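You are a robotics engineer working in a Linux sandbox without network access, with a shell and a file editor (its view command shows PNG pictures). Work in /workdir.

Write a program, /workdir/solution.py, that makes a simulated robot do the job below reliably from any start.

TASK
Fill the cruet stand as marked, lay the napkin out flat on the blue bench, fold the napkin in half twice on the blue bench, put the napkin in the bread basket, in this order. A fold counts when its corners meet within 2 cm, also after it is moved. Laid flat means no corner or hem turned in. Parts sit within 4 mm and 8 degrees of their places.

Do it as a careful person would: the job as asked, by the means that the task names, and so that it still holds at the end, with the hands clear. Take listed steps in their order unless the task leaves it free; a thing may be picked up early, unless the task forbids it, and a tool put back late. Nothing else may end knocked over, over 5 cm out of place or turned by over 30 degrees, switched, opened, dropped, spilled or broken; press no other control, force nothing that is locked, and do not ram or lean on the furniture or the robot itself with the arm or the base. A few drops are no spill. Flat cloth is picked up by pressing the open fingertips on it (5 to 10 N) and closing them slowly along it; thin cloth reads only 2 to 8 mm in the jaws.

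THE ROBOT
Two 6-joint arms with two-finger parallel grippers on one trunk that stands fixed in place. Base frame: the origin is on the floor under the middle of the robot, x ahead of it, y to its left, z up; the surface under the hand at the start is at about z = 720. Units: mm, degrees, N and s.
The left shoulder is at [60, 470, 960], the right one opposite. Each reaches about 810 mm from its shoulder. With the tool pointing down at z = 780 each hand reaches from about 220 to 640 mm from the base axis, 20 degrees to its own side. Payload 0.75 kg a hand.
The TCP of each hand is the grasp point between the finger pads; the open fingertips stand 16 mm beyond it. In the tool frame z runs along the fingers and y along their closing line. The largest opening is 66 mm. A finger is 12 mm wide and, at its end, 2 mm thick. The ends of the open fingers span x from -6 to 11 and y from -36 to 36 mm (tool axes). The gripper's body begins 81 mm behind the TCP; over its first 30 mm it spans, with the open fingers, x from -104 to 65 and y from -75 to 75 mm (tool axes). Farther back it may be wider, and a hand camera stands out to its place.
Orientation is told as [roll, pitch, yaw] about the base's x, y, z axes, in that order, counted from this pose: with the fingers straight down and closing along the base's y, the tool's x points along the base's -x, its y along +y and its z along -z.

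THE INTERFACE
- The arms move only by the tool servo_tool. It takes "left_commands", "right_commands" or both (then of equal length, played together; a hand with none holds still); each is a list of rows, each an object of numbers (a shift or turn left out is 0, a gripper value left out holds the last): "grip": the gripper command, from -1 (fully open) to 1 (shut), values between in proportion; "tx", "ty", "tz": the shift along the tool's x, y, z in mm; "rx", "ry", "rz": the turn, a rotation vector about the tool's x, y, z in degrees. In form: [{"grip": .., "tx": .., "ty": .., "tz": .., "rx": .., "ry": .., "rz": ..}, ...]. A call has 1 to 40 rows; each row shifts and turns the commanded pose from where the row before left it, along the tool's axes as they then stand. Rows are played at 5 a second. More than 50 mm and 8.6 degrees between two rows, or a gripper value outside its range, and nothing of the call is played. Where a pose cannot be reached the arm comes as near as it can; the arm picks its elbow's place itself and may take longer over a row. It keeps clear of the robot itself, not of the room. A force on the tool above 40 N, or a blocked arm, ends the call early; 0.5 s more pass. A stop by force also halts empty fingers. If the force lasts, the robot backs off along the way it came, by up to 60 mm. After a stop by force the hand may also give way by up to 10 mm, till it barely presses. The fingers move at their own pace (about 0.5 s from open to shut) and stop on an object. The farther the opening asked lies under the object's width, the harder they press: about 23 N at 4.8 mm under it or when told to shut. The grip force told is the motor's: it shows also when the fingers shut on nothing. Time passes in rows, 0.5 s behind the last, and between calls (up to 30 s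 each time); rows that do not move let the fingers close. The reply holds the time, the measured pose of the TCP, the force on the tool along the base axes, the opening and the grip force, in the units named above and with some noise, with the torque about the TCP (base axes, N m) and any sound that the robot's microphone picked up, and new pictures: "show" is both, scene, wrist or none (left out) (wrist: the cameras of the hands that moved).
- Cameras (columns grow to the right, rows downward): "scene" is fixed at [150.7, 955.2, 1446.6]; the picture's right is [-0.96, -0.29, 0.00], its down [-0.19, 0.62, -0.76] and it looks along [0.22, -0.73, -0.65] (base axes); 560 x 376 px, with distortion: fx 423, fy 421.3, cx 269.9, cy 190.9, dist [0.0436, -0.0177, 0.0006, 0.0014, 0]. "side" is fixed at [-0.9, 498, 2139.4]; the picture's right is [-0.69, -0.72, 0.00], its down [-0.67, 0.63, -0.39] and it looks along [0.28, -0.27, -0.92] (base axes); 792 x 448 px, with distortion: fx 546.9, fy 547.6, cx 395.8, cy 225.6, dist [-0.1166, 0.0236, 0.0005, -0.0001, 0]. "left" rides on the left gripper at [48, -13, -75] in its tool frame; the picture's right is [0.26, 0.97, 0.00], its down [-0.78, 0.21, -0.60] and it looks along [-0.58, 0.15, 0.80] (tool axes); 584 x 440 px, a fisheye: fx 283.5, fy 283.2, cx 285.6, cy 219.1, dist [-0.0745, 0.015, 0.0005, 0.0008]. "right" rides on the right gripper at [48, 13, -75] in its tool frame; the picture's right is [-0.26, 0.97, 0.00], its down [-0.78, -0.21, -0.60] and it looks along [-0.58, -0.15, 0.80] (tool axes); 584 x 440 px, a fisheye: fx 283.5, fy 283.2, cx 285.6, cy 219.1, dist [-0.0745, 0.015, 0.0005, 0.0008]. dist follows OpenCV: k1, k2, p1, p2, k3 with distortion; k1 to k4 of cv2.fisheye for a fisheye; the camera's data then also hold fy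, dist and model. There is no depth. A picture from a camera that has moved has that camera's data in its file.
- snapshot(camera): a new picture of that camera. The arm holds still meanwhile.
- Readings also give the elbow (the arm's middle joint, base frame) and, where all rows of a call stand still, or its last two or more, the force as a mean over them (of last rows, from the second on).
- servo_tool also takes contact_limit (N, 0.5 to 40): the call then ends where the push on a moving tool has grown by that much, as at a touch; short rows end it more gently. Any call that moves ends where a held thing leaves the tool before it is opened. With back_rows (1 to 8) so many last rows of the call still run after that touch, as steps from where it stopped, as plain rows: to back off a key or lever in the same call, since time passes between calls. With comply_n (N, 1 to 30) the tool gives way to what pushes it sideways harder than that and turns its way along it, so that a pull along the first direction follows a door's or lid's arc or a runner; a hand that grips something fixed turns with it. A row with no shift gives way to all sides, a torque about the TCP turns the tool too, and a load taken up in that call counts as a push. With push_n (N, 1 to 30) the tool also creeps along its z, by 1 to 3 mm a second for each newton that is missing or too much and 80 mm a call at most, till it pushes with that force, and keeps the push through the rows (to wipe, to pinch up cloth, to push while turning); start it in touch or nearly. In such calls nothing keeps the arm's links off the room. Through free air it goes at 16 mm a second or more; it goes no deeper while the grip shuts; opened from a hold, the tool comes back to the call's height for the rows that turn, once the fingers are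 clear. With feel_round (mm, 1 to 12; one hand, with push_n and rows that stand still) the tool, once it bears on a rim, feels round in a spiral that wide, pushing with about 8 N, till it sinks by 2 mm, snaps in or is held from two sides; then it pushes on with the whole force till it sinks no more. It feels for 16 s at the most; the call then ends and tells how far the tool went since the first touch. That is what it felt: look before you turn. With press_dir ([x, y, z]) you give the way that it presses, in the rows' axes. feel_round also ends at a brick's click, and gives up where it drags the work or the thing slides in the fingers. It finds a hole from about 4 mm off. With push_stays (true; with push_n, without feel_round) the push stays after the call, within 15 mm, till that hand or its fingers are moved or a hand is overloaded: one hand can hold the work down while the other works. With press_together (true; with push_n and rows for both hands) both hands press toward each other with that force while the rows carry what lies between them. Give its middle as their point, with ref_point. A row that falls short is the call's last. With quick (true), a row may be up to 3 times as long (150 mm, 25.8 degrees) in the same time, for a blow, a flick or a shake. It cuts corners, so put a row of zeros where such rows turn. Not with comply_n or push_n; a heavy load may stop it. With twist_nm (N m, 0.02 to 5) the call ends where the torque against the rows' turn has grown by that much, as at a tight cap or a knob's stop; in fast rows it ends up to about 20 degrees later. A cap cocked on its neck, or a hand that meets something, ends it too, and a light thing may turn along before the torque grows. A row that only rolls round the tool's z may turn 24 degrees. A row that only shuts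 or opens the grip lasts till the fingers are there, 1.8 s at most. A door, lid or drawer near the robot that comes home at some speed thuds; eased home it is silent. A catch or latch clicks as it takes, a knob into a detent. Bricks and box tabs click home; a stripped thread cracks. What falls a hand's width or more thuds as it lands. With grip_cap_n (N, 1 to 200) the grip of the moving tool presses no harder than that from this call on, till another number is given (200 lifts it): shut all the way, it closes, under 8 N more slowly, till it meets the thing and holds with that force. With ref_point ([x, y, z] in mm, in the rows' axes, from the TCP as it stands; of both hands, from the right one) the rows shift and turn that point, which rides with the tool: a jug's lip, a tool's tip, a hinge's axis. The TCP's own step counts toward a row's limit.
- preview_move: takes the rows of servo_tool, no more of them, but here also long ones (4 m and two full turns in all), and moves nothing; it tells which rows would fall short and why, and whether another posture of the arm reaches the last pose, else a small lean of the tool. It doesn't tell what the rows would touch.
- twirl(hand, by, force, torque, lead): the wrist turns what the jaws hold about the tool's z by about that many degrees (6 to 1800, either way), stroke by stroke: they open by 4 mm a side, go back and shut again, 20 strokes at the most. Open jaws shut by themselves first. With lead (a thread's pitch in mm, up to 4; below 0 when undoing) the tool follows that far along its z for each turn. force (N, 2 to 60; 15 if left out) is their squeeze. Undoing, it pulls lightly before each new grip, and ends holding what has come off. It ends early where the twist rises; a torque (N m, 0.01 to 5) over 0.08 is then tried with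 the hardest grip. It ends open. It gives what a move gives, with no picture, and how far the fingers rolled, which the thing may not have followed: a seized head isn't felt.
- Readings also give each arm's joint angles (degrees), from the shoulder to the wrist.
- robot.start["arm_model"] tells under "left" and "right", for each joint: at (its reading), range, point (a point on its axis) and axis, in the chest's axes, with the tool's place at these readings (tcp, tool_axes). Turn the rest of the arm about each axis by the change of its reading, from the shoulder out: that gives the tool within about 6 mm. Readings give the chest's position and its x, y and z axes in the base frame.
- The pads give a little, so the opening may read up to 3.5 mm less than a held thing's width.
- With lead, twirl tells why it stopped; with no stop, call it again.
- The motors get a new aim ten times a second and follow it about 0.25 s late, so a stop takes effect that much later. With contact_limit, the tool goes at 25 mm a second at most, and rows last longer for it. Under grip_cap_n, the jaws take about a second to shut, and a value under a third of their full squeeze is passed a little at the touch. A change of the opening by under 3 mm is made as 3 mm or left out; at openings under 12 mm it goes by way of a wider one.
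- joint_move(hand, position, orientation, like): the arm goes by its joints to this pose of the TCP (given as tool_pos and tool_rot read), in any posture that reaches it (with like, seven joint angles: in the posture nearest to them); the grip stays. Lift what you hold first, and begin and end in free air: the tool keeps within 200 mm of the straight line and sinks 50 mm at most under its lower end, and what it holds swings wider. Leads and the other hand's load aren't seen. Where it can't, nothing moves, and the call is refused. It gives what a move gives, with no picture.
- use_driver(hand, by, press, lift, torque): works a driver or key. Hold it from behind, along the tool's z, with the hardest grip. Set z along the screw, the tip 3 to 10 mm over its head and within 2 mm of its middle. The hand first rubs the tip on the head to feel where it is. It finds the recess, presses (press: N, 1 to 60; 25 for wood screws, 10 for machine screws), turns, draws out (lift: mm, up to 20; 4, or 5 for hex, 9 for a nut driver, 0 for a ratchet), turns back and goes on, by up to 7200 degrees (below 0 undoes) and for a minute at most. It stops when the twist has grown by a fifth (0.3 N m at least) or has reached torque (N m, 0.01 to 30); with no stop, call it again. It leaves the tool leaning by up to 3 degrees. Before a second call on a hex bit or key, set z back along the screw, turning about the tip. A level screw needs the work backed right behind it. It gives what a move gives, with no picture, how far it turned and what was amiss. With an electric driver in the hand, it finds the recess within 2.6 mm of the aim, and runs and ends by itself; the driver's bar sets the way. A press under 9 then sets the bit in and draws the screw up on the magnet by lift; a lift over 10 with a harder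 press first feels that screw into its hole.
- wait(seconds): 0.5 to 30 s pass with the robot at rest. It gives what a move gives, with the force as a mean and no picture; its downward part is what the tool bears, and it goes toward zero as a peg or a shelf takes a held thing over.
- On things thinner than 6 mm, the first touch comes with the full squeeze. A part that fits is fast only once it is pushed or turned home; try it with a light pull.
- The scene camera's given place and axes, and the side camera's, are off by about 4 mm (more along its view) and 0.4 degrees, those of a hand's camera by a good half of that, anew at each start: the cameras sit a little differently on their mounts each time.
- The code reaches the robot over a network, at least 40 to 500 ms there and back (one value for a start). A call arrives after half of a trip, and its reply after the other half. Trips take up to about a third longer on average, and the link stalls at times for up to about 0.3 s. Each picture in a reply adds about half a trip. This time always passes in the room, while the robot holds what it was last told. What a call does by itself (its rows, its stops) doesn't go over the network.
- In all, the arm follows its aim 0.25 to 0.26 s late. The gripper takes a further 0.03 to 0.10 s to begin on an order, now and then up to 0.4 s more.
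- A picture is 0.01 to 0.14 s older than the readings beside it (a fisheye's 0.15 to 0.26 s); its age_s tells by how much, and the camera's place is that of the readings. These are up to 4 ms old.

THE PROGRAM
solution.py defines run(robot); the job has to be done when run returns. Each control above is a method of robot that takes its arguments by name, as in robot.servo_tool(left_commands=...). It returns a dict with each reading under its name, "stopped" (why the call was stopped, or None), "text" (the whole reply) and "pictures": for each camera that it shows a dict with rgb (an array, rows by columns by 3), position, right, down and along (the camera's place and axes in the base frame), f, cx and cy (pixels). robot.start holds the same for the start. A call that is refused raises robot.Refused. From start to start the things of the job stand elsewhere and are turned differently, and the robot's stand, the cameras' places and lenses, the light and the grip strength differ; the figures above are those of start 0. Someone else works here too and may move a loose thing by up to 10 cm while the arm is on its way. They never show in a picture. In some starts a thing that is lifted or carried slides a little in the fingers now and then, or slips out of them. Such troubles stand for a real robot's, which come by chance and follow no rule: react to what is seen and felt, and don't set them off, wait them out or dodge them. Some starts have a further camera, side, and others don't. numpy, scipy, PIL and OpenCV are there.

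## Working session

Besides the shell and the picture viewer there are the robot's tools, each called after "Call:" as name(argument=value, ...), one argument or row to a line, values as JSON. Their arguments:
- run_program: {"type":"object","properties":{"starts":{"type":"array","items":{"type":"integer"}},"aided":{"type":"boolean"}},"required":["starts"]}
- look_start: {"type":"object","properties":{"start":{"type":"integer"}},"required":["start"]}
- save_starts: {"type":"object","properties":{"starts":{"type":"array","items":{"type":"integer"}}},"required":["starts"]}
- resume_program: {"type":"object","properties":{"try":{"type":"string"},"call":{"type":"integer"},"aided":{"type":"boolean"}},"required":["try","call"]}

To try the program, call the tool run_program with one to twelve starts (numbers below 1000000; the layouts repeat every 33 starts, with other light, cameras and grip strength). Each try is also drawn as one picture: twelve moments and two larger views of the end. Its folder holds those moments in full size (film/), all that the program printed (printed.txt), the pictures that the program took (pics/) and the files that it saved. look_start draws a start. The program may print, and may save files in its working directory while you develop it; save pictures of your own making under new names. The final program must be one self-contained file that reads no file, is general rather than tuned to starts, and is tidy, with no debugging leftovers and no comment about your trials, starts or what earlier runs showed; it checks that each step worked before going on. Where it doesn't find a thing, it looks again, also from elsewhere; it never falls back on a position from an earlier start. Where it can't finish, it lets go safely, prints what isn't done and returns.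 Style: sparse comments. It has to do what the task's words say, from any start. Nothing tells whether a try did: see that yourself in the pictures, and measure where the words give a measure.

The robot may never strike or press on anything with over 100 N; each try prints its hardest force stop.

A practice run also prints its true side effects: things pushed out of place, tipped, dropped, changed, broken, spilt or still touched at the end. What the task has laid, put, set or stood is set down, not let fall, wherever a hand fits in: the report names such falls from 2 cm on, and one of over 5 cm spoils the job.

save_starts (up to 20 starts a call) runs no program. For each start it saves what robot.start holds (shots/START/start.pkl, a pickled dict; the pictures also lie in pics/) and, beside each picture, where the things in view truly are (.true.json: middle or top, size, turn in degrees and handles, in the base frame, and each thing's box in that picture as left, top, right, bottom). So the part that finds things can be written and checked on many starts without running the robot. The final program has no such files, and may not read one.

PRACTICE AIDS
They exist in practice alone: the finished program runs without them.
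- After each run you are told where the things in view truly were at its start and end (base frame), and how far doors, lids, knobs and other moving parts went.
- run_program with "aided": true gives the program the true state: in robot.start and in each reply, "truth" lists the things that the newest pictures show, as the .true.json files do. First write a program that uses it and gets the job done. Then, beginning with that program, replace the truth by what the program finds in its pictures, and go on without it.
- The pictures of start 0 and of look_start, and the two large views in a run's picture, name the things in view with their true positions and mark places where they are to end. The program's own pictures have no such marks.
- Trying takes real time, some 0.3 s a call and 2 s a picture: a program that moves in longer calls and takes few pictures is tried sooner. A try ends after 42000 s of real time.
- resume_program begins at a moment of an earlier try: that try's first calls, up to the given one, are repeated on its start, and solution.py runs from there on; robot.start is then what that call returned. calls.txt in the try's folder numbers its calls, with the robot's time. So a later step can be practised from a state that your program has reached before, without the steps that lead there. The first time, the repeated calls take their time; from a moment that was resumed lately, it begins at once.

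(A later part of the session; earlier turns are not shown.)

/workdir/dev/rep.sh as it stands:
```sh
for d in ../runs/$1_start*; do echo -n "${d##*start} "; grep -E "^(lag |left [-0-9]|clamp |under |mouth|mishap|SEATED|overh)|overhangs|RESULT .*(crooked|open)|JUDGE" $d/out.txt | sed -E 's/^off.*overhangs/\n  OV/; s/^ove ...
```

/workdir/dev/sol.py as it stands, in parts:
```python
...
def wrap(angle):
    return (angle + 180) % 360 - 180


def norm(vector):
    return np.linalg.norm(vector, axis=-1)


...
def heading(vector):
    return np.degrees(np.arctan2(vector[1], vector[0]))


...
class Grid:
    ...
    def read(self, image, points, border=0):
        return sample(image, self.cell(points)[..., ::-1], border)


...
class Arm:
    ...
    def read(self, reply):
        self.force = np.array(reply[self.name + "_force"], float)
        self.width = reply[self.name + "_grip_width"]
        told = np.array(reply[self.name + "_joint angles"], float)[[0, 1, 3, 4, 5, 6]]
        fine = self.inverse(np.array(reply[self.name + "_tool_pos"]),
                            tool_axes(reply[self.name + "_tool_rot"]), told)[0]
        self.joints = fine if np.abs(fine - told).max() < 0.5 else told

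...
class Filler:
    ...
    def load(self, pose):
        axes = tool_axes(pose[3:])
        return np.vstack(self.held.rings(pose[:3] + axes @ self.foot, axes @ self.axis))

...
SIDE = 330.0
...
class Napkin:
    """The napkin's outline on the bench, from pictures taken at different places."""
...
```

```bash
cd /workdir/dev; cat k28.py; for r in 59 61 62 63 64 65; do echo == $r; python3 k28.py 147_start$r; done
```

```text
"""corners through fold 2, ordered N1 N2 F1 F2 (by index), relative to the far pair's mean at fold1"""
import sys,glob,re,ast,numpy as np
for f in sorted(sum((glob.glob('/workdir/runs/%s*/out.txt'%r) for r in sys.argv[1:]),[])):
    near=None; buf=[]
    for l in open(f):
        m=re.search(r'(\d+) (pic\d+ )?(\w+) (\[\[.*?\]\])',l)
        if l.startswith(('tips','left ')): buf.append('        '+re.sub(r'array|\s+',' ',l)[:90])
        if not m or m[3] in('JUDGE','pinched'): continue
        oc=np.array(ast.literal_eval(m[4])); t=m[3]
        if oc.shape!=(4,3): continue
        if t=='fold1': near=np.argsort(oc[:,0]>400,kind='stable'); buf=[f.split('/')[3]+' '+m[2]]
        if near is None: continue
        o=oc[near]; buf.append('%-8s%s  N %s  F %s  NF %s'%(t,' '.join('%4d%5d%3d |'%tuple(p) for p in o),(o[1]-o[0])[:2],(o[3]-o[2])[:2],(o[:2].mean(0)-o[2:].mean(0))[:2].round().astype(int)))
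        if t in('fold2','turned','stowed'): print('\n'.join(buf)); buf=[]
        if t=='look': near=None
== 59
147_start59 pic9 
fold1    255  -74  1 |  265  -75  3 |  596  -67  1 |  588  -75  5 |  N [10 -1]  F [-8 -8]  NF [-332   -4]
arched   274  -77  1 |  285  -77  2 |  588  -70  1 |  581  -78  5 |  N [11  0]  F [-7 -8]  NF [-305   -3]
under    283  -70  1 |  284  -74  9 |  588  -70  1 |  581  -78  5 |  N [ 1 -4]  F [-7 -8]  NF [-301    2]
slid     256  -73  1 |  266  -71 10 |  588  -70  1 |  581  -78  5 |  N [10  2]  F [-7 -8]  NF [-324    2]
clamped  255  -71 11 |  266  -72 16 |  588  -70  1 |  581  -78  5 |  N [11 -1]  F [-7 -8]  NF [-324    2]
lifted   266  -74 46 |  278  -75 53 |  588  -70  1 |  581  -78  5 |  N [12 -1]  F [-7 -8]  NF [-312    0]
under    248  -71 14 |  260  -76 19 |  588  -70  1 |  580  -78  5 |  N [12 -5]  F [-8 -8]  NF [-330    0]
clamped  247  -72 14 |  259  -76 18 |  588  -70  1 |  580  -78  5 |  N [12 -4]  F [-8 -8]  NF [-331    0]
lifted   272  -65 76 |  285  -70 81 |  580  -72  1 |  571  -79  5 |  N [13 -5]  F [-9 -7]  NF [-297    8]
        left 3.484353413875711 
over     578  -55 49 |  564  -65 51 |  575  -71  1 |  566  -78  5 |  N [-14 -10]  F [-9 -7]  NF [ 0 14]
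        tips [ ([2.9, 2.7, 0.6]),  ([0.2, 1.4, 0.6])] 
laid     573  -60 36 |  559  -72 33 |  576  -71  1 |  567  -78  5 |  N [-14 -12]  F [-9 -7]  NF [-6  8]
off      586  -60  1 |  575  -68  4 |  576  -70  1 |  567  -78  5 |  N [-11  -8]  F [-9 -8]  NF [ 9 10]
off      586  -61  1 |  575  -68  3 |  576  -70  1 |  567  -78  5 |  N [-11  -7]  F [-9 -8]  NF [ 9 10]
fold2    586  -61  1 |  575  -68  3 |  576  -70  1 |  567  -78  5 |  N [-11  -7]  F [-9 -8]  NF [ 9 10]
turned   477   45  1 |  482   30  4 |  487   28  1 |  494   16  5 |  N [  5 -15]  F [  7 -12]  NF [-11  16]
== 61
147_start61 pic21 
fold1    251  -80  1 |  268  -73  1 |  575  -79 12 |  587  -72  6 |  N [17  7]  F [12  7]  NF [-322   -1]
arched   278  -85  1 |  291  -75  2 |  575  -79 13 |  587  -72  6 |  N [13 10]  F [12  7]  NF [-296   -4]
under    278  -71 24 |  290  -58 14 |  575  -79 12 |  587  -72  6 |  N [12 13]  F [12  7]  NF [-297   11]
slid     255  -70 22 |  265  -62 13 |  575  -79 12 |  587  -72  6 |  N [10  8]  F [12  7]  NF [-321   10]
clamped  252  -73 17 |  264  -63 10 |  575  -79 12 |  587  -72  6 |  N [12 10]  F [12  7]  NF [-323    8]
lifted   264  -76 55 |  275  -65 50 |  575  -79 12 |  587  -72  6 |  N [11 11]  F [12  7]  NF [-312    5]
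under    247  -74 22 |  259  -64 13 |  575  -79 12 |  587  -72  6 |  N [12 10]  F [12  7]  NF [-328    6]
clamped  247  -74 22 |  259  -64 12 |  575  -79 12 |  587  -72  6 |  N [12 10]  F [12  7]  NF [-328    6]
under    246  -75 20 |  258  -64 11 |  575  -79 12 |  587  -72  6 |  N [12 11]  F [12  7]  NF [-329    6]
clamped  246  -75 20 |  258  -64 11 |  575  -79 13 |  587  -72  6 |  N [12 11]  F [12  7]  NF [-329    6]
lifted   276  -70 87 |  287  -63 73 |  569  -79 13 |  581  -73  6 |  N [11  7]  F [12  6]  NF [-294   10]
        left 7.106713998154369 
over     565  -72 54 |  557  -56 47 |  565  -77 12 |  577  -72  6 |  N [-8 16]  F [12  5]  NF [-10  10]
        tips [ ([1.3, 2.6, 0.4]),  ([1.1, 1.2, 1.3])] 
laid     566  -78 39 |  558  -62 32 |  566  -78 12 |  577  -73  6 |  N [-8 16]  F [11  5]  NF [-10   6]
off      582  -77  9 |  570  -67  8 |  568  -81  6 |  577  -73  6 |  N [-12  10]  F [9 8]  NF [4 5]
off      582  -77  8 |  570  -67  8 |  568  -81  6 |  577  -73  6 |  N [-12  10]  F [9 8]  NF [4 5]
fold2    582  -77  8 |  570  -67  8 |  568  -81  6 |  577  -73  6 |  N [-12  10]  F [9 8]  NF [4 5]
turned   513   19  7 |  501    7  7 |  508    3  6 |  505   13  5 |  N [-12 -12]  F [-3 10]  NF [0 5]
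under    519   26  7 |  508   15  7 |  515   11  6 |  511   21  5 |  N [-11 -11]  F [-4 10]  NF [0 4]
clamped  519   27  7 |  509   15  7 |  515   11  5 |  512   21  5 |  N [-10 -12]  F [-3 10]  NF [0 5]
turned   520   26  7 |  509   15  7 |  516   10  6 |  512   21  5 |  N [-11 -11]  F [-4 11]  NF [0 5]
under    520   26  7 |  509   15  7 |  516   10  6 |  512   21  5 |  N [-11 -11]  F [-4 11]  NF [0 5]
clamped  519   24  7 |  508   13  7 |  514    8  5 |  511   19  5 |  N [-11 -11]  F [-3 11]  NF [1 5]
turned   518   22  7 |  507   11  7 |  513    6  6 |  510   17  5 |  N [-11 -11]  F [-3 11]  NF [1 5]
under    518   22  7 |  507   11  7 |  513    6  6 |  510   17  5 |  N [-11 -11]  F [-3 11]  NF [1 5]
clamped  518   21  7 |  507   10  7 |  512    5  5 |  510   16  5 |  N [-11 -11]  F [-2 11]  NF [2 5]
laid     457 -280 11 |  458 -296 13 |  460 -300  9 |  452 -290 10 |  N [  1 -16]  F [-8 10]  NF [2 7]
stowed   457 -280 11 |  458 -296 13 |  460 -300  9 |  452 -290 10 |  N [  1 -16]  F [-8 10]  NF [2 7]
stowed   426 -162 11 |  426 -178 13 |  427 -182  9 |  419 -173 10 |  N [  0 -16]  F [-8  9]  NF [3 8]
== 62
147_start62 pic22 
fold1    258  -63  1 |  246  -75  1 |  584  -74  1 |  581  -71  4 |  N [-12 -12]  F [-3  3]  NF [-330    4]
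arched   278  -68  1 |  267  -79  1 |  580  -76  1 |  578  -73  4 |  N [-11 -11]  F [-2  3]  NF [-306    1]
under    280  -68  1 |  273  -78  7 |  580  -76  1 |  578  -73  4 |  N [ -7 -10]  F [-2  3]  NF [-302    2]
slid     264  -60 10 |  255  -72 13 |  580  -76  1 |  578  -73  4 |  N [ -9 -12]  F [-2  3]  NF [-320    8]
clamped  264  -66 11 |  253  -77 18 |  580  -76  1 |  578  -73  4 |  N [-11 -11]  F [-2  3]  NF [-320    3]
lifted   277  -66 51 |  266  -77 58 |  580  -76  1 |  578  -73  4 |  N [-11 -11]  F [-2  3]  NF [-308    3]
under    260  -66 14 |  249  -77 22 |  580  -76  1 |  578  -73  4 |  N [-11 -11]  F [-2  3]  NF [-324    3]
clamped  259  -66 14 |  248  -77 22 |  581  -73  1 |  579  -71  4 |  N [-11 -11]  F [-2  2]  NF [-326    0]
lifted   288  -63 76 |  277  -74 83 |  576  -75  1 |  574  -72  4 |  N [-11 -11]  F [-2  3]  NF [-292    5]
        left -3.359929491602827 
over     561  -57 46 |  564  -69 57 |  576  -74  1 |  574  -71  4 |  N [  3 -12]  F [-2  3]  NF [-12  10]
        tips [ ([0.3, 3.5, 0.6]),  ([0.6, 1.1, 1.8])] 
laid     563  -63 30 |  567  -76 40 |  576  -75  1 |  575  -72  4 |  N [  4 -13]  F [-1  3]  NF [-10   4]
off      580  -60  7 |  586  -72  4 |  576  -74  1 |  575  -74  2 |  N [  6 -12]  F [-1  0]  NF [8 8]
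off      580  -60  8 |  585  -72  4 |  576  -74  1 |  575  -74  2 |  N [  5 -12]  F [-1  0]  NF [7 8]
fold2    580  -60  8 |  585  -72  4 |  576  -74  1 |  575  -74  2 |  N [  5 -12]  F [-1  0]  NF [7 8]
turned   490   31  8 |  503   30  4 |  502   24  1 |  501   23  2 |  N [13 -1]  F [-1 -1]  NF [-5  7]
under    490   32  8 |  503   30  4 |  502   24  1 |  501   24  2 |  N [13 -2]  F [-1  0]  NF [-5  7]
clamped  490   32  8 |  503   30  4 |  502   24  1 |  501   24  2 |  N [13 -2]  F [-1  0]  NF [-5  7]
laid     451 -291 14 |  460 -285 11 |  464 -285  7 |  463 -285  8 |  N [9 6]  F [-1  0]  NF [-8 -3]
stowed   451 -291 14 |  460 -285 11 |  464 -285  7 |  463 -285  8 |  N [9 6]  F [-1  0]  NF [-8 -3]
stowed   418 -176 14 |  426 -170 11 |  429 -171  7 |  428 -170  8 |  N [8 6]  F [-1  1]  NF [-6 -2]
== 63
147_start63 pic25 
fold1    249  -68  1 |  249  -72  4 |  579  -79  3 |  573  -64  1 |  N [ 0 -4]  F [-6 15]  NF [-327    2]
arched   270  -71  1 |  268  -76  3 |  573  -81  1 |  568  -67  1 |  N [-2 -5]  F [-5 14]  NF [-302    0]
under    272  -68 10 |  268  -73 14 |  573  -81  1 |  568  -67  1 |  N [-4 -5]  F [-5 14]  NF [-300    4]
slid     260  -71  1 |  254  -68 16 |  574  -81  1 |  569  -67  1 |  N [-6  3]  F [-5 14]  NF [-314    4]
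clamped  261  -72  8 |  254  -77 21 |  574  -81  1 |  569  -67  1 |  N [-7 -5]  F [-5 14]  NF [-314    0]
lifted   274  -74 45 |  268  -78 60 |  575  -81  1 |  570  -66  1 |  N [-6 -4]  F [-5 15]  NF [-302   -2]
under    255  -72  9 |  249  -77 24 |  575  -80  1 |  570  -66  1 |  N [-6 -5]  F [-5 14]  NF [-320   -2]
clamped  254  -72  8 |  248  -77 23 |  575  -80  2 |  569  -65  1 |  N [-6 -5]  F [-6 15]  NF [-321   -2]
lifted   282  -71 70 |  276  -75 84 |  574  -80  2 |  569  -65  1 |  N [-6 -4]  F [-5 15]  NF [-292    0]
        left 4.383311019408428 
over     562  -51 50 |  564  -73 50 |  569  -80  2 |  564  -65  1 |  N [  2 -22]  F [-5 15]  NF [-4 10]
        tips [ ([-0.3, 2.2, 2. ]),  ([-1.4, 1.2, -0.3])] 
laid     560  -59 33 |  559  -80 33 |  569  -81  3 |  564  -66  1 |  N [ -1 -21]  F [-5 15]  NF [-7  4]
off      566  -71 22 |  573  -76  8 |  570  -80  3 |  565  -66  1 |  N [ 7 -5]  F [-5 14]  NF [2 0]
off      566  -71 21 |  573  -77  7 |  570  -81  3 |  565  -66  1 |  N [ 7 -6]  F [-5 15]  NF [2 0]
fold2    566  -71 21 |  573  -77  7 |  570  -81  3 |  565  -66  1 |  N [ 7 -6]  F [-5 15]  NF [2 0]
turned   479   33 15 |  492   32  3 |  495   21  5 |  486   19  1 |  N [13 -1]  F [-9 -2]  NF [-5 12]
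under    484   40 14 |  496   39  1 |  498   27  3 |  490   25  1 |  N [12 -1]  F [-8 -2]  NF [-4 14]
clamped  485   40 14 |  496   39  1 |  498   27  3 |  490   25  1 |  N [11 -1]  F [-8 -2]  NF [-4 14]
turned   487   41 15 |  498   40  2 |  500   29  3 |  492   27  1 |  N [11 -1]  F [-8 -2]  NF [-4 12]
under    492   55 14 |  503   53  2 |  504   42  3 |  496   40  1 |  N [11 -2]  F [-8 -2]  NF [-2 13]
clamped  492   55 14 |  503   54  2 |  504   42  3 |  496   40  1 |  N [11 -1]  F [-8 -2]  NF [-2 14]
turned   493   57 15 |  504   55  2 |  505   44  4 |  496   42  1 |  N [11 -2]  F [-9 -2]  NF [-2 13]
under    500   65 14 |  511   63  2 |  513   51  3 |  505   50  1 |  N [11 -2]  F [-8 -1]  NF [-4 14]
clamped  500   64 15 |  511   63  2 |  513   51  4 |  505   50  1 |  N [11 -1]  F [-8 -1]  NF [-4 13]
laid     439 -275 23 |  444 -269 12 |  448 -273 10 |  443 -276  7 |  N [5 6]  F [-5 -3]  NF [-4  2]
stowed   439 -275 22 |  444 -269 12 |  448 -273 10 |  443 -276  7 |  N [5 6]  F [-5 -3]  NF [-4  2]
stowed   412 -163 22 |  418 -158 12 |  421 -162 10 |  416 -163  7 |  N [6 5]  F [-5 -1]  NF [-4  2]
== 64
147_start64 pic18 
fold1    250  -78  1 |  260  -72  2 |  580  -80  1 |  578  -80  6 |  N [10  6]  F [-2  0]  NF [-324    5]
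arched   270  -82  7 |  281  -77  1 |  580  -80  1 |  578  -80  6 |  N [11  5]  F [-2  0]  NF [-304    0]
under    275  -81  7 |  289  -73  6 |  580  -80  1 |  578  -80  6 |  N [14  8]  F [-2  0]  NF [-297    3]
slid     265  -72 16 |  266  -59 12 |  580  -80  1 |  578  -80  6 |  N [ 1 13]  F [-2  0]  NF [-314   14]
clamped  255  -78 13 |  264  -59  7 |  580  -80  1 |  578  -80  6 |  N [ 9 19]  F [-2  0]  NF [-320   12]
lifted   269  -80 53 |  277  -62 47 |  580  -80  1 |  578  -80  6 |  N [ 8 18]  F [-2  0]  NF [-306    9]
under    251  -79 17 |  260  -61 10 |  580  -80  1 |  578  -80  6 |  N [ 9 18]  F [-2  0]  NF [-324   10]
clamped  250  -79 16 |  259  -61  9 |  580  -80  1 |  578  -80  6 |  N [ 9 18]  F [-2  0]  NF [-324   10]
lifted   278  -74 82 |  288  -56 73 |  576  -80  1 |  574  -81  6 |  N [10 18]  F [-2 -1]  NF [-292   16]
        left 9.499660929517896 
over     549  -66 62 |  548  -53 44 |  574  -79  1 |  572  -80  5 |  N [-1 13]  F [-2 -1]  NF [-24  20]
        tips [ ([3.2, 2.4, 1.7]),  ([3.2, 2.6, 1.3])] 
laid     561  -73 46 |  556  -58 30 |  574  -79  1 |  573  -80  5 |  N [-5 15]  F [-1 -1]  NF [-15  14]
off      589  -75  5 |  575  -66  5 |  574  -79  1 |  573  -81  3 |  N [-14   9]  F [-1 -2]  NF [ 8 10]
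off      590  -78  4 |  577  -73  5 |  575  -79  1 |  573  -82  2 |  N [-13   5]  F [-2 -3]  NF [10  5]
fold2    590  -78  4 |  577  -73  5 |  575  -79  1 |  573  -82  2 |  N [-13   5]  F [-2 -3]  NF [10  5]
turned   512   25  2 |  503   15  5 |  504    5  1 |  505    3  4 |  N [ -9 -10]  F [ 1 -2]  NF [ 3 16]
under    512   25  2 |  503   15  5 |  504    5  1 |  505    3  3 |  N [ -9 -10]  F [ 1 -2]  NF [ 3 16]
clamped  512   26  3 |  503   13  5 |  504    6  1 |  506    4  3 |  N [ -9 -13]  F [ 2 -2]  NF [ 2 14]
laid     446 -265 12 |  451 -288 13 |  448 -272  7 |  450 -286  8 |  N [  5 -23]  F [  2 -14]  NF [0 2]
stowed   446 -265 12 |  451 -287 13 |  447 -271  7 |  450 -286  8 |  N [  5 -22]  F [  3 -15]  NF [0 2]
147_start64 pic41 
fold1    252  -60  1 |  251  -70  5 |  578  -80  6 |  584  -76  1 |  N [ -1 -10]  F [6 4]  NF [-330   13]
arched   275  -64  1 |  275  -72 12 |  572  -83  6 |  578  -79  1 |  N [ 0 -8]  F [6 4]  NF [-300   13]
under    280  -64  1 |  282  -72 13 |  572  -83  6 |  578  -79  1 |  N [ 2 -8]  F [6 4]  NF [-294   13]
slid     254  -58  1 |  254  -62 17 |  572  -83  6 |  578  -79  1 |  N [ 0 -4]  F [6 4]  NF [-321   21]
clamped  254  -60  7 |  257  -59 28 |  572  -83  6 |  578  -79  1 |  N [3 1]  F [6 4]  NF [-320   22]
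lifted   268  -65 46 |  269  -63 67 |  572  -83  6 |  578  -79  1 |  N [1 2]  F [6 4]  NF [-306   17]
under    248  -62 10 |  251  -63 29 |  572  -83  6 |  578  -79  1 |  N [ 3 -1]  F [6 4]  NF [-326   18]
clamped  248  -62 10 |  251  -63 29 |  572  -83  6 |  578  -79  1 |  N [ 3 -1]  F [6 4]  NF [-326   18]
lifted   278  -61 73 |  280  -62 91 |  569  -83  6 |  575  -80  1 |  N [ 2 -1]  F [6 3]  NF [-293   20]
        left 16.347500670751685 
over     557  -56 55 |  558  -77 45 |  566  -82  6 |  572  -79  1 |  N [  1 -21]  F [6 3]  NF [-12  14]
        tips [ ([2.3, 3.2, 0.9]),  ([ 2.3, 1.7, -1. ])] 
laid     558  -66 40 |  562  -81 31 |  564  -83  5 |  571  -80  1 |  N [  4 -15]  F [7 3]  NF [-8  8]
off      574  -71 21 |  569  -79  8 |  565  -82  5 |  571  -80  1 |  N [-5 -8]  F [6 2]  NF [4 6]
off      575  -73 20 |  570  -80  7 |  565  -82  4 |  571  -80  1 |  N [-5 -7]  F [6 2]  NF [4 4]
fold2    575  -73 20 |  570  -80  7 |  565  -82  4 |  571  -80  1 |  N [-5 -7]  F [6 2]  NF [4 4]
turned   489   35  8 |  494   32  1 |  495   17  2 |  495   22  1 |  N [ 5 -3]  F [0 5]  NF [-4 14]
under    489   35  8 |  495   33  1 |  495   17  2 |  495   23  1 |  N [ 6 -2]  F [0 6]  NF [-3 14]
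clamped  490   35  8 |  495   33  1 |  495   17  2 |  495   23  1 |  N [ 5 -2]  F [0 6]  NF [-2 14]
turned   489   35  8 |  494   33  1 |  494   17  2 |  494   22  1 |  N [ 5 -2]  F [0 5]  NF [-2 14]
under    489   35  8 |  494   33  1 |  494   17  1 |  494   22  1 |  N [ 5 -2]  F [0 5]  NF [-2 14]
clamped  489   35  8 |  494   33  1 |  494   17  2 |  494   22  1 |  N [ 5 -2]  F [0 5]  NF [-2 14]
turned   490   35 10 |  494   34  1 |  495   18  3 |  494   23  1 |  N [ 4 -1]  F [-1  5]  NF [-2 14]
under    490   35 10 |  494   34  1 |  495   18  3 |  494   23  1 |  N [ 4 -1]  F [-1  5]  NF [-2 14]
clamped  491   35  9 |  494   34  1 |  495   18  2 |  495   23  1 |  N [ 3 -1]  F [0 5]  NF [-2 14]
turned   490   32  9 |  492   31  1 |  494   15  2 |  493   20  1 |  N [ 2 -1]  F [-1  5]  NF [-2 14]
under    490   33  9 |  493   31  1 |  494   15  2 |  494   20  1 |  N [ 3 -2]  F [0 5]  NF [-2 14]
clamped  490   33  9 |  494   32  1 |  494   16  2 |  494   21  1 |  N [ 4 -1]  F [0 5]  NF [-2 14]
laid     461 -290 20 |  459 -269  7 |  466 -280  7 |  465 -279  7 |  N [-2 21]  F [-1  1]  NF [-6  0]
stowed   461 -289 20 |  459 -269  7 |  466 -280  7 |  465 -279  7 |  N [-2 20]  F [-1  1]  NF [-6  0]
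stowed   431 -177 20 |  429 -157  7 |  436 -169  7 |  435 -167  7 |  N [-2 20]  F [-1  2]  NF [-6  1]
== 65
147_start65 pic8 
fold1    255  -68  1 |  259  -74  4 |  587  -78  5 |  588  -79  1 |  N [ 4 -6]  F [ 1 -1]  NF [-330    8]
arched   276  -71  1 |  277  -76  5 |  586  -79  5 |  587  -80  1 |  N [ 1 -5]  F [ 1 -1]  NF [-310    6]
under    281  -62  1 |  278  -68 16 |  586  -79  5 |  587  -80  1 |  N [-3 -6]  F [ 1 -1]  NF [-307   14]
slid     264  -68  5 |  262  -69 18 |  586  -79  5 |  587  -80  1 |  N [-2 -1]  F [ 1 -1]  NF [-324   11]
clamped  267  -69  6 |  267  -71 25 |  586  -79  5 |  587  -80  1 |  N [ 0 -2]  F [ 1 -1]  NF [-320   10]
lifted   283  -73 46 |  279  -72 68 |  587  -78  5 |  587  -80  1 |  N [-4  1]  F [ 0 -2]  NF [-306    6]
under    260  -72 12 |  261  -74 31 |  586  -79  5 |  587  -80  1 |  N [ 1 -2]  F [ 1 -1]  NF [-326    6]
clamped  260  -73 11 |  261  -75 30 |  586  -78  5 |  587  -80  1 |  N [ 1 -2]  F [ 1 -2]  NF [-326    5]
lifted   287  -68 73 |  290  -70 92 |  583  -79  4 |  584  -80  1 |  N [ 3 -2]  F [ 1 -1]  NF [-295   10]
        left 13.596639141338173 
over     565  -54 59 |  567  -74 56 |  584  -77  5 |  584  -79  1 |  N [  2 -20]  F [ 0 -2]  NF [-18  14]
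        tips [ ([2.5, 1.2, 0.6]),  ([0.6, 0.4, 1.6])] 
laid     572  -62 41 |  573  -81 38 |  584  -77  5 |  584  -79  1 |  N [  1 -19]  F [ 0 -2]  NF [-12   6]
off      585  -66 17 |  588  -72  2 |  584  -77  2 |  585  -79  1 |  N [ 3 -6]  F [ 1 -2]  NF [2 9]
off      585  -66 17 |  588  -72  2 |  584  -77  2 |  585  -79  1 |  N [ 3 -6]  F [ 1 -2]  NF [2 9]
fold2    585  -66 17 |  588  -72  2 |  584  -77  2 |  585  -79  1 |  N [ 3 -6]  F [ 1 -2]  NF [2 9]
turned   494    2 17 |  500   -1  2 |  502   -8  2 |  504   -9  1 |  N [ 6 -3]  F [ 2 -1]  NF [-6  9]
under    504   12 17 |  510    9  2 |  511    2  2 |  513    2  1 |  N [ 6 -3]  F [2 0]  NF [-5  8]
clamped  504   13 17 |  510    9  2 |  512    2  2 |  513    2  1 |  N [ 6 -4]  F [1 0]  NF [-6  9]
turned   504   13 17 |  510    9  2 |  512    2  2 |  513    2  1 |  N [ 6 -4]  F [1 0]  NF [-6  9]
under    505   13 17 |  510    9  2 |  512    2  2 |  513    2  1 |  N [ 5 -4]  F [1 0]  NF [-5  9]
clamped  505   13 17 |  510    9  2 |  512    2  2 |  513    2  1 |  N [ 5 -4]  F [1 0]  NF [-5  9]
laid     474 -283 18 |  477 -282  9 |  479 -281  8 |  480 -281  7 |  N [3 1]  F [1 0]  NF [-4 -2]
stowed   474 -282 18 |  477 -282  9 |  479 -281  8 |  480 -281  7 |  N [3 0]  F [1 0]  NF [-4 -1]
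```

```bash
cd /workdir; cat dev/final.py; cat dev/x_a3.py; nproc
```

```text
"""parts -> /workdir/dev/final_solution.py (no prints, no hooks)"""
import re,glob,sys,ast
src=''.join(open(f).read() for f in sorted(glob.glob('/workdir/dev/parts/*.py'))); out=[]
for l in src.split('\n'):
    t=l.strip()
    if t.endswith('# keep'): out.append(l[:-len('  # keep')]); continue
    if t.endswith('# dev') or re.match(r'(print|self\.debug|self\.hands\.debug)\(',t): continue
    out.append(l)
s='\n'.join(out)
s=re.sub(r'\.see\("(fold[12]|turned)"\)','.see()',s).replace('def see(self, tag="look")','def see(self)').replace('except Mishap as mishap:\n                self.','except Mishap:\n                self.')
ast.parse(s); open('/workdir/dev/final_solution.py','w').write(s)
print(len(s.split('\n')),'lines; long:',[i+1 for i,l in enumerate(s.split('\n')) if len(l)>120][:60]); print([l.strip() for l in s.split('\n') if 'debug' in l or 'print(' in l])
from x_a2 import *
def hooks(D,tags=('arched','slid','clamped','lifted','over','laid')):
    def debug(tag,scoops=()):
        if tag in tags:
            V=[D.g.look(a) for a in D.g.arms]; ks=[copy.copy(s) for s in scoops]
            for k in ks: k.arm=copy.copy(k.arm)
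            keepview('near%02d.pkl'%D.k,*V,tag=tag,oc=D.say('pic%d %s'%(D.k,tag)),scoops=ks); D.put(np.hstack([(255*(v.rgb/255.)**.7).astype(np.uint8) for v in V]),tag)
        else: D.say(tag)
    D.K.debug=debug
def second(robot,stow=False):
    D=Dev(robot); hooks(D); N=D.H.see('fold1'); ok=D.K.fold_over(N); N=D.H.see('fold2' if ok else 'fold1')
    if ok and stow: print(D.J.stow(N)[1])
2
```

```bash
cd /workdir/dev; bash rep.sh 147; python3 k12.py 147 | cut -c1-250 | head -80
```

```text
59 SEATED oil 2 z728 t0 | vin 2 z728 t0 | too 1 z728 t0 | sal 2 z728 t0 | pep 1 z728 t0
  OV [0.3 1.7] R fold1 12 True  JUDGE [[0.0, 0.0], [0.0, 9.1], [9.0, 6.8], [1.7, 0.0]] 11.3
     M 50.1 3.4 C2.0 u0.0 C1.7 L14 -1.4 L7 -2.7 L0 -0.8 L-7 2.8 L-14 7.7 u0.0 left 3.4 R fold2 26 True  JUDGE [[15.4, 0.0], [15.4, 9.1], [0.0, 7.6], [9.0, 14.4]] 17.2 R turned 33 True  ! folds came open 
61 SEATED oil 1 z728 t0 | vin 1 z728 t0 | too 1 z728 t0 | sal 0 z728 t0 | pep 1 z728 t0
  OV [-1.2 -0.1] R fold1 15 True  JUDGE [[0.0, 0.0], [0.0, 0.0], [0.0, 8.1], [0.0, 0.0]] 8.1
     M 47.0 8.2 C1.6 u0.1 R fold1 18 True  JUDGE [[0.0, 0.0], [1.0, 1.0], [0.0, 8.1], [0.0, 0.0]] 8.1
     M 49.6 16.9 C1.9 u0.0 C0.0 C1.9 L14 -3.0 L7 -1.7 L0 0.5 L-7 5.0 u0.0 left 7.1 R fold2 16 True  JUDGE [[14.2, 10.1], [15.2, 11.1], [0.0, 2.1], [0.0, 10.3]] 17.6 R turned 17 True  C2.2 R turned 17 True  C2.2 R turned 17 True  C2.5 R stowed 20 True  JUDGE [[2.0, 12.9], [3.0, 13.9], [0.0, 2.1], [0.0, 10.3]] 12.1 
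62 SEATED oil 2 z728 t0 | vin 1 z728 t0 | too 1 z728 t0 | sal 1 z728 t0 | pep 1 z728 t0
  OV [2. 1.8] R fold1 17 True  JUDGE [[0.0, 0.0], [0.0, 0.0], [2.8, 3.2], [1.8, 0.0]] 4.2
     M 66.2 10.9 C1.8 u0.0 C1.6 L14 -1.8 L7 -0.8 L0 -1.8 L-7 -2.7 L-14 -1.6 L-21 -0.3 L-28 3.6 L-35 8.1 u0.0 left -3.3 R fold2 16 True  JUDGE [[17.5, 0.0], [17.5, 0.0], [0.0, 5.9], [2.8, 9.1]] 18.4 R turned 16 True  C2.4 R stowed 16 True  JUDGE [[16.4, 4.3], [16.4, 0.0], [0.0, 5.9], [2.8, 9.1]] 17.4 
63 SEATED oil 1 z728 t0 | vin 0 z728 t0 | too 2 z728 t0 | sal 2 z728 t0 | pep 2 z728 t0
  OV [-1.4 -0.9] R fold1 17 True  JUDGE [[0.0, 0.0], [1.9, 1.1], [1.0, 0.9], [0.0, 0.0]] 2.2
     M 49.9 5.5 C2.7 u0.0 C1.8 L14 -2.1 L7 0.4 L0 -0.3 L-7 0.3 L-14 4.5 u0.0 left 4.3 R fold2 21 True  JUDGE [[5.9, 0.8], [7.9, 2.0], [0.0, 6.0], [1.0, 6.9]] 8.8 R turned 22 True  C1.8 R turned 21 True  C2.1 R turned 21 True  C2.7 R stowed 16 True  JUDGE [[8.0, 1.6], [9.9, 2.7], [0.0, 6.0], [1.0, 6.9]] 10.4 
64 SEATED oil 1 z728 t0 | vin 2 z728 t0 | too 1 z728 t0 | sal 2 z728 t0 | pep 1 z728 t0
  OV [0.1 1.3] R fold1 8 True  JUDGE [[0.0, 0.0], [1.1, 0.0], [1.1, 0.0], [1.3, 0.0]] 1.3
     M 67.1 7.0 C1.5 u0.6 R fold1 14 True  JUDGE [[0.0, 0.0], [0.0, 0.0], [2.1, 0.0], [1.3, 0.0]] 2.1
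     M 63.7 13.4 C1.6 u0.3 R fold1 12 True  JUDGE [[0.0, 0.0], [0.0, 0.0], [2.0, 0.0], [1.3, 0.0]] 2.0
     M 60.4 5.0 C1.8 u0.0 C1.8 L14 -1.7 L7 -1.7 L0 -1.6 L-7 2.0 L-14 7.1 u0.0 left 9.4 R fold2 18 True  JUDGE [[5.0, 14.1], [5.0, 0.0], [0.0, 14.2], [2.0, 14.2]] 15.0 R turned 23 True  C2.4 R stowed 23 True  JUDGE [[0.0, 24.2], [0.0, 0.0], [0.0, 14.2], [2.0, 14.2]] 24.2 mishap once more
  OV [-2.3 -1.1] R fold1 11 True  JUDGE [[0.0, 0.0], [1.1, 0.0], [1.9, 1.9], [0.0, 0.0]] 2.6
     M 73.4 11.8 C1.9 u0.0 C2.0 L14 -1.7 L7 -0.3 L0 4.2 u0.0 left 16.3 R fold2 21 True  JUDGE [[8.4, 22.0], [9.5, 0.0], [0.0, 3.9], [1.9, 5.7]] 22.1 R turned 20 True  C2.2 R turned 20 True  C2.3 R turned 19 True  C2.3 R turned 19 True  C8.4 R stowed 24 True  JUDGE [[3.2, 17.0], [4.3, 0.0], [0.0, 3.9], [1.9, 5.7]] 17.0 
65 SEATED oil 1 z728 t0 | vin 1 z728 t0 | too 0 z728 t0 | sal 1 z728 t0 | pep 0 z728 t0
  OV [-1. 2.2] R fold1 8 True  JUDGE [[0.0, 0.0], [0.0, 4.0], [0.0, 3.0], [2.2, 0.0]] 4.5
     M 40.2 2.5 C2.0 u0.0 C1.9 L14 -1.6 L7 -0.8 L0 4.3 u0.0 left 13.5 R fold2 21 True  JUDGE [[9.5, 0.0], [9.5, 4.0], [0.0, 3.7], [0.0, 6.6]] 11.6 R turned 22 True  C0.0 R turned 21 True  C3.1 R stowed 13 True  JUDGE [[4.0, 1.3], [4.0, 5.2], [0.0, 3.7], [0.0, 6.6]] 6.7 mishap once more 
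147_start59
 19 T30 S67 S96 s96 |F 24 48 S47 S46 T53 S19 T26 T28 T41    S88   U87  s91   F72
             *1   1  5             *   *           +       1-25 u1-26 1-14 11-39
          +   4   1  1                     *               1-63 u1-48 1-38  1-39
              1   1  3                     *           * *10-11 10-11   10    *8
             *2   2  1             *                       1-11  1-11    1    *4
147_start61
 22 T52 T49 S64 S96 s96 s98   S92   U92 s96 s97 |F |F
      *           2   2   2    *5     5   5   4  1  1
              *   3   4   6 *1-18 u1-22   1   1  6  6
          *   * *10  10  10    10    10  10  10 12 12
                 *2   2   1     2     2   2   2  2  1
147_start62
 17 T26 S54 S63 U63 S53 S60 T32 S46   S79   S81  S91   U92  U92 s96  F79   U79 S96 |F
          *   *   u       *       *  1-22     4   *5     5    5   6   *5     5   1  4
                                    *1-22     8   *1 u1-11 1-11   3   *8     8   1  1
      *               +       *     +1-32 *1-16 1-11  1-11 1-11   1 7-11  6-16  *5  1
              *       *   *          2-32  9-23    2     2   u1   1 6-11 u2-16 +10  1
147_start63
 27 T47  S77 S94 s97   S94 s94 s98 S93 s97  S93 s97 |F
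      *  *13  10   9 *1-10   4   4  *1   2 6-10 6-9  1
           1  *3   2     1   1   1   1   1   *1   1  3
           5  *1   1     1   1   1   1   1   *2   2  4
        1-17  11  11 *1-11   1   9  *4   5    4   4  1
147_start64
 19 T26 S41 S96 |F |F |F 25 35 S55 S96 |F
          *  *3  5  6  6            *5  1
              9  1  1  1             2  6
      *       1  1  2  2         +   4  5
             *1  2  1  1            *1  1
147_start65
 17 T43  S83 S95 |F 26 34 S40   S92    U91   s93   U92  F79   U78   S84   U83   S82   U82   S77
      +   *3   7  1           16-30 u18-20 18-15 18-14 1-26 u1-32  1-20 u1-24 +4-27 u1-23  1-36
           1  *1  5               1      1     1     1   *2     2  2-26  2-27  4-36  4-37  6-41
           3  *2  4              *8      8     9     9   *4     4 32-26 32-27 26-36 26-37 28-41
        1-15   1  1         +    *6      6     6    u4 1-26  1-32 *2-20  2-24  2-27  2-23 *1-36
```

```bash
cd /workdir/dev; cat k27.py; grep -n -E "pic[0-9]+ look|^spread|^trail|^unfurl|^smooth" ../runs/147_start65/out.txt | cut -c1-200 | tail -40
```

```text
from devkit import *
import re,ast
out=[]
for spec in sys.argv[1:]:
    r,ks=spec.split(':'); d=glob.glob('/workdir/runs/%s*'%r)[0]; L=open(d+'/out.txt').read(); a,b=map(int,ks.split('-'))
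    for k in range(a,b+1):
        f=d+'/look%02d.pkl'%k
        if not os.path.exists(f): continue
        lk=pickle.load(open(f,'rb')); N=Napkin(lk['views'],lk['room']); G=Grid((170,-280),(700,280),2.); v=lk['views'][0]
        im=np.ascontiguousarray(sample(v.rgb,v.project(at_height(G.points,BENCH_Z+3))).astype(np.uint8)[::-1,::-1]); px=lambda p:(int((280-p[1])/2),int((700-p[0])/2))
        for c in N.corners: cv2.putText(im,'%d/%d'%(100*c.trueness,c.opening),(px(c.tip)[0]-15,px(c.tip)[1]-6),0,.36,(0,0,0),1)
        for i,q in enumerate(lk['oc']): cv2.circle(im,px(q),4,[(0,255,0),(0,0,255),(0,255,255),(255,0,255)][i],-1)
        m=re.search(r'pic%d look.*?\n(.*?)(pic\d+ look|$)'%k,L,re.S); l=m and re.search(r'(spread|trail) .*',m[1])
        if l and 'undo' not in l[0]:
            pts=[p for p,_ in ast.literal_eval(re.search(r'\[\(.*\)\]',l[0])[0])] if l[1]=='spread' else [list(map(float,re.search(r'\[(.*?)\]',l[0])[1].split()))]
            for p in pts: cv2.circle(im,px(p),9,(255,255,0),2)
        cv2.putText(im,'%s:%d'%(r[-2:],k),(2,12),0,.45,(255,255,255),1); out.append(im)
out+=[out[0]*0]*(-len(out)%6); png('o.png',np.vstack([np.hstack(out[k:k+6]) for k in range(0,len(out),6)]))
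108: 398 pic0 look [[336, -77, 4], [390, -175, 2], [382, -115, 57], [352, 40, 1]] 0.17 top 61 gaps [79, 81]
110:trail [333.  29.] 0.21 left 0 45.0
112: 444 pic1 look [[414, 87, 1], [449, -78, 5], [507, 47, 15], [593, 291, 1]] 0.43 top 40 gaps []
114:spread [([590.0, 292.0], 0.22), ([339.0, 78.0], 0.25)] -1  45.0
117: 494 pic2 look [[307, -136, 1], [454, -238, 3], [544, 75, 1], [229, 169, 3]] 0.83 top 17 shear 21.8 251 310
119:spread [([542.0, 77.0], 0.73), ([457.0, -239.0], 0.74)] 1  45.0
122: 536 pic3 look [[298, -130, 1], [623, -155, 2], [644, 174, 1], [313, 195, 7]] 0.95 top 8 shear 0.7 329 327
207: 841 pic25 look [[474, -282, 18], [477, -282, 9], [479, -281, 8], [480, -281, 7]] 0.26 top 19 gaps [9, 11, 2, 12, 3, 1]
209:trail undo 0 
211: 885 pic26 look [[614, -256, 7], [406, -26, 32], [373, 71, 3], [482, -101, 1]] 0.34 top 32 gaps []
213:spread [([360.0, -17.0], 0.34), ([588.0, -258.0], 0.08)] -1  45.0
216: 933 pic27 look [[290, -182, 1], [444, 96, 6], [376, 190, 0], [371, 55, 1]] 0.4 top 42 gaps [83]
218:spread [([449.0, 100.0], 0.72), ([288.0, -177.0], 0.16)] 1  45.0
221: 979 pic28 look [[637, -162, 6], [636, 163, 8], [312, 155, 1], [351, -142, 16]] 0.92 top 16 shear -4.7 311 305
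223:unfurl [ 350. -160.] 28 right 0 0
224:1004 pic29 look [[637, -162, 6], [636, 163, 8], [312, 155, 1], [336, -153, 18]] 0.91 top 18 shear -2.3 316 313
226:smooth 1.0 35 1
229:1022 pic30 look [[678, -161, 6], [671, 162, 9], [346, 150, 1], [375, -163, 18]] 0.93 top 18 shear -2.0 319 314
231:unfurl [ 669. -152.] 45 right -36 0
232:1045 pic31 look [[679, -159, 4], [671, 162, 9], [346, 149, 1], [378, -164, 18]] 0.92 top 18 shear -2.0 318 313
234:spread [([675.0, 168.0], 0.72), ([347.0, 153.0], 0.74)] 1 FLIP 45.0
237:1090 pic32 look [[250, 171, 1], [468, 164, 4], [481, -162, 2], [276, -131, 1]] 0.79 top 14 gaps []
239:unfurl [ 268. -143.] 45 right 0 0
240:1118 pic33 look [[250, 171, 1], [468, 164, 4], [480, -162, 2], [280, -125, 1]] 0.78 top 14 gaps []
242:spread [([524.0, 166.0], 0.65), ([250.0, 173.0], 0.75)] -1  45.0
245:1171 pic34 look [[261, -180, 2], [277, 106, 32], [576, 62, 2], [567, -135, 1]] 0.84 top 32 shear -3.1 242 302
247:unfurl [ 583. -144.] 47 right -12 0
248:1194 pic35 look [[262, -180, 2], [277, 105, 32], [575, 62, 2], [564, -132, 1]] 0.83 top 32 shear -3.6 240 300
250:spread [([587.0, 115.0], 0.57), ([568.0, -154.0], 0.49)] 1  45.0
253:1236 pic36 look [[324, -155, 2], [334, 89, 26], [627, 86, 4], [623, -106, 4]] 0.82 top 28 shear -6.2 218 297
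255:unfurl [ 640. -117.] 51 right -30 0
256:1259 pic37 look [[324, -155, 2], [335, 89, 26], [627, 86, 4], [626, -103, 1]] 0.82 top 28 shear -6.2 217 298
258:spread [([315.0, 130.0], 0.63), ([325.0, -154.0], 0.8)] -1  45.0
261:1307 pic38 look [[231, -159, 1], [272, 116, 28], [549, 40, 6], [524, -148, 1]] 0.77 top 28 gaps []
```

```bash
cd /workdir/dev; python3 k27.py 147_start65:28-38 147_start59:22-34; ls ../runs/147_start59/look*
```

```text
../runs/147_start59/look00.pkl
../runs/147_start59/look01.pkl
../runs/147_start59/look02.pkl
../runs/147_start59/look03.pkl
../runs/147_start59/look04.pkl
../runs/147_start59/look09.pkl
../runs/147_start59/look17.pkl
../runs/147_start59/look19.pkl
../runs/147_start59/look20.pkl
../runs/147_start59/look21.pkl
../runs/147_start59/look22.pkl
../runs/147_start59/look23.pkl
../runs/147_start59/look24.pkl
../runs/147_start59/look25.pkl
../runs/147_start59/look26.pkl
../runs/147_start59/look27.pkl
../runs/147_start59/look28.pkl
../runs/147_start59/look29.pkl
../runs/147_start59/look30.pkl
../runs/147_start59/look31.pkl
../runs/147_start59/look32.pkl
```

View /workdir/dev/o.png

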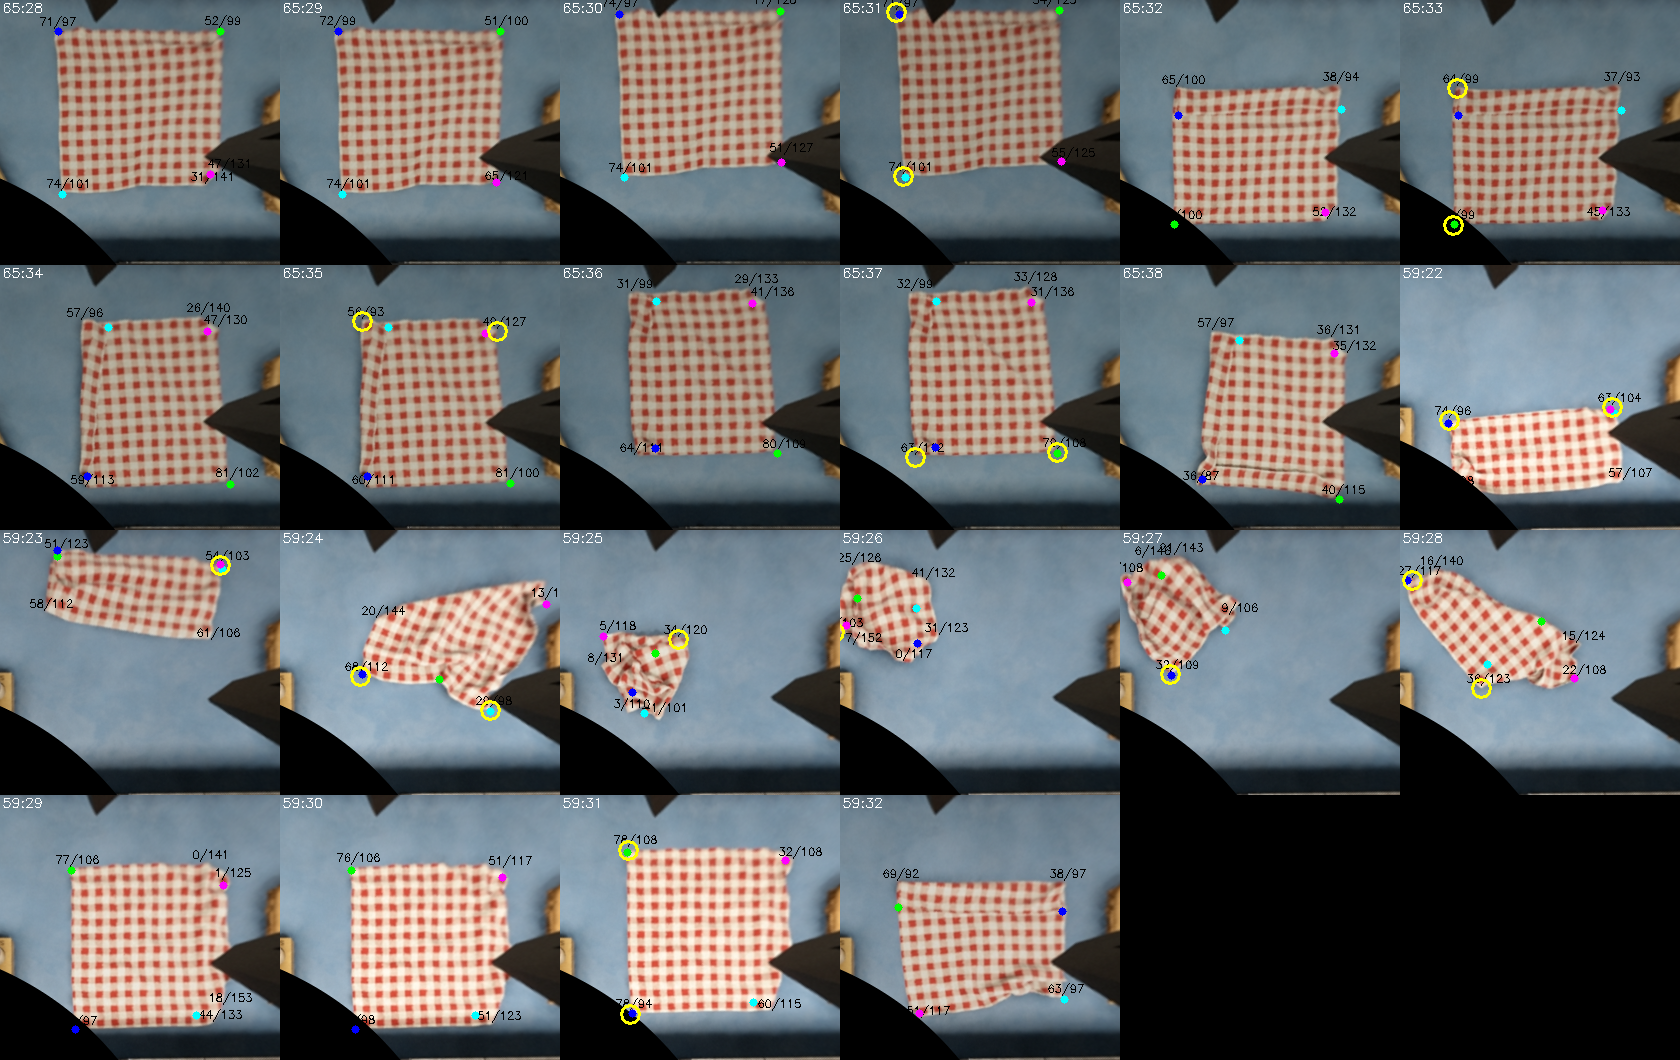

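```bash
cd /workdir/dev; cat > k34.py <<'EOF'
from devkit import *
import re,ast
rows=[]
for d in sorted(glob.glob('/workdir/runs/1[2-4]*')):
    if not os.path.exists(d+'/out.txt'): continue
    L=open(d+'/out.txt').read(); last=None
    for m in re.finditer(r'pic(\d+) look \[\[.*?\]\] ([0-9.]+)|^spread .*\] (-?1) |^(trail)',L,re.M):
        if m[3]: last=[np.array([600 if m[3]=='1' else 280,y]) for y in(-150,150)]; continue
        if m[4]: last=[]; continue
        f=d+'/look%02d.pkl'%int(m[1])
        if not .6<float(m[2])<.9 or not os.path.exists(f): continue
        try: lk=pickle.load(open(f,'rb')); N=Napkin(lk['views'],lk['room'])
        except Exception as e: continue
        if lk.get('oc') is None: continue
        rows.append(dict(f=f,area=N.area/SIDE**2,dents=N.dents,oc=np.array(lk['oc']),last=last or [],C=[(c.tip,c.trueness,c.opening) for c in N.corners]))
pickle.dump(rows,open('k34.pkl','wb')); print(len(rows))
EOF
time python3 k34.py
cat > k35.py <<'EOF'
from devkit import *
rows=pickle.load(open('k34.pkl','rb'))
def pick(r,k,cap):
    W=[np.clip(t,0,.8)+.3*(o<105)+.3*(min([norm(p-q) for q in r['last']],default=0)>200) for p,t,o in r['C']]
    P=[(W[i]+W[j]+min(norm(r['C'][i][0]-r['C'][j][0]),cap)/k-abs(wrap(heading(r['C'][i][0]-r['C'][j][0])-90))/600,i,j) for i,j in itertools.permutations(range(len(W)),2) if 150<norm(r['C'][i][0]-r['C'][j][0])<350]
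    _,i,j=max(P); d=[norm(r['oc'][:,:2]-r['C'][n][0]) for n in(i,j)]
    return max(x.min() for x in d)<26 and (d[0].argmin()-d[1].argmin())%2==1
for lo,hi in((.6,.7),(.7,.8),(.8,.9)):
    R=[r for r in rows if lo<r['area']<=hi]; print(lo,len(R),[(k,cap,sum(pick(r,k,cap) for r in R)) for k,cap in((600,350),(200,330),(100,325),(60,325),(30,325),(30,310))])
EOF
python3 k35.py; for r in 139 140 141 142 143 144 145 146; do python3 k12.py $r 2>/dev/null | grep -E "F[0-9]" | cut -c1-200; done
```

```text
110
0.6 19 [(600, 350, np.int64(10)), (200, 330, np.int64(10)), (100, 325, np.int64(10)), (60, 325, np.int64(10)), (30, 325, np.int64(9)), (30, 310, np.int64(10))]
0.7 37 [(600, 350, np.int64(29)), (200, 330, np.int64(31)), (100, 325, np.int64(31)), (60, 325, np.int64(31)), (30, 325, np.int64(32)), (30, 310, np.int64(33))]
0.8 36 [(600, 350, np.int64(27)), (200, 330, np.int64(29)), (100, 325, np.int64(29)), (60, 325, np.int64(29)), (30, 325, np.int64(27)), (30, 310, np.int64(30))]
real	0m42.043s
user	0m40.431s
sys	0m1.949s
```

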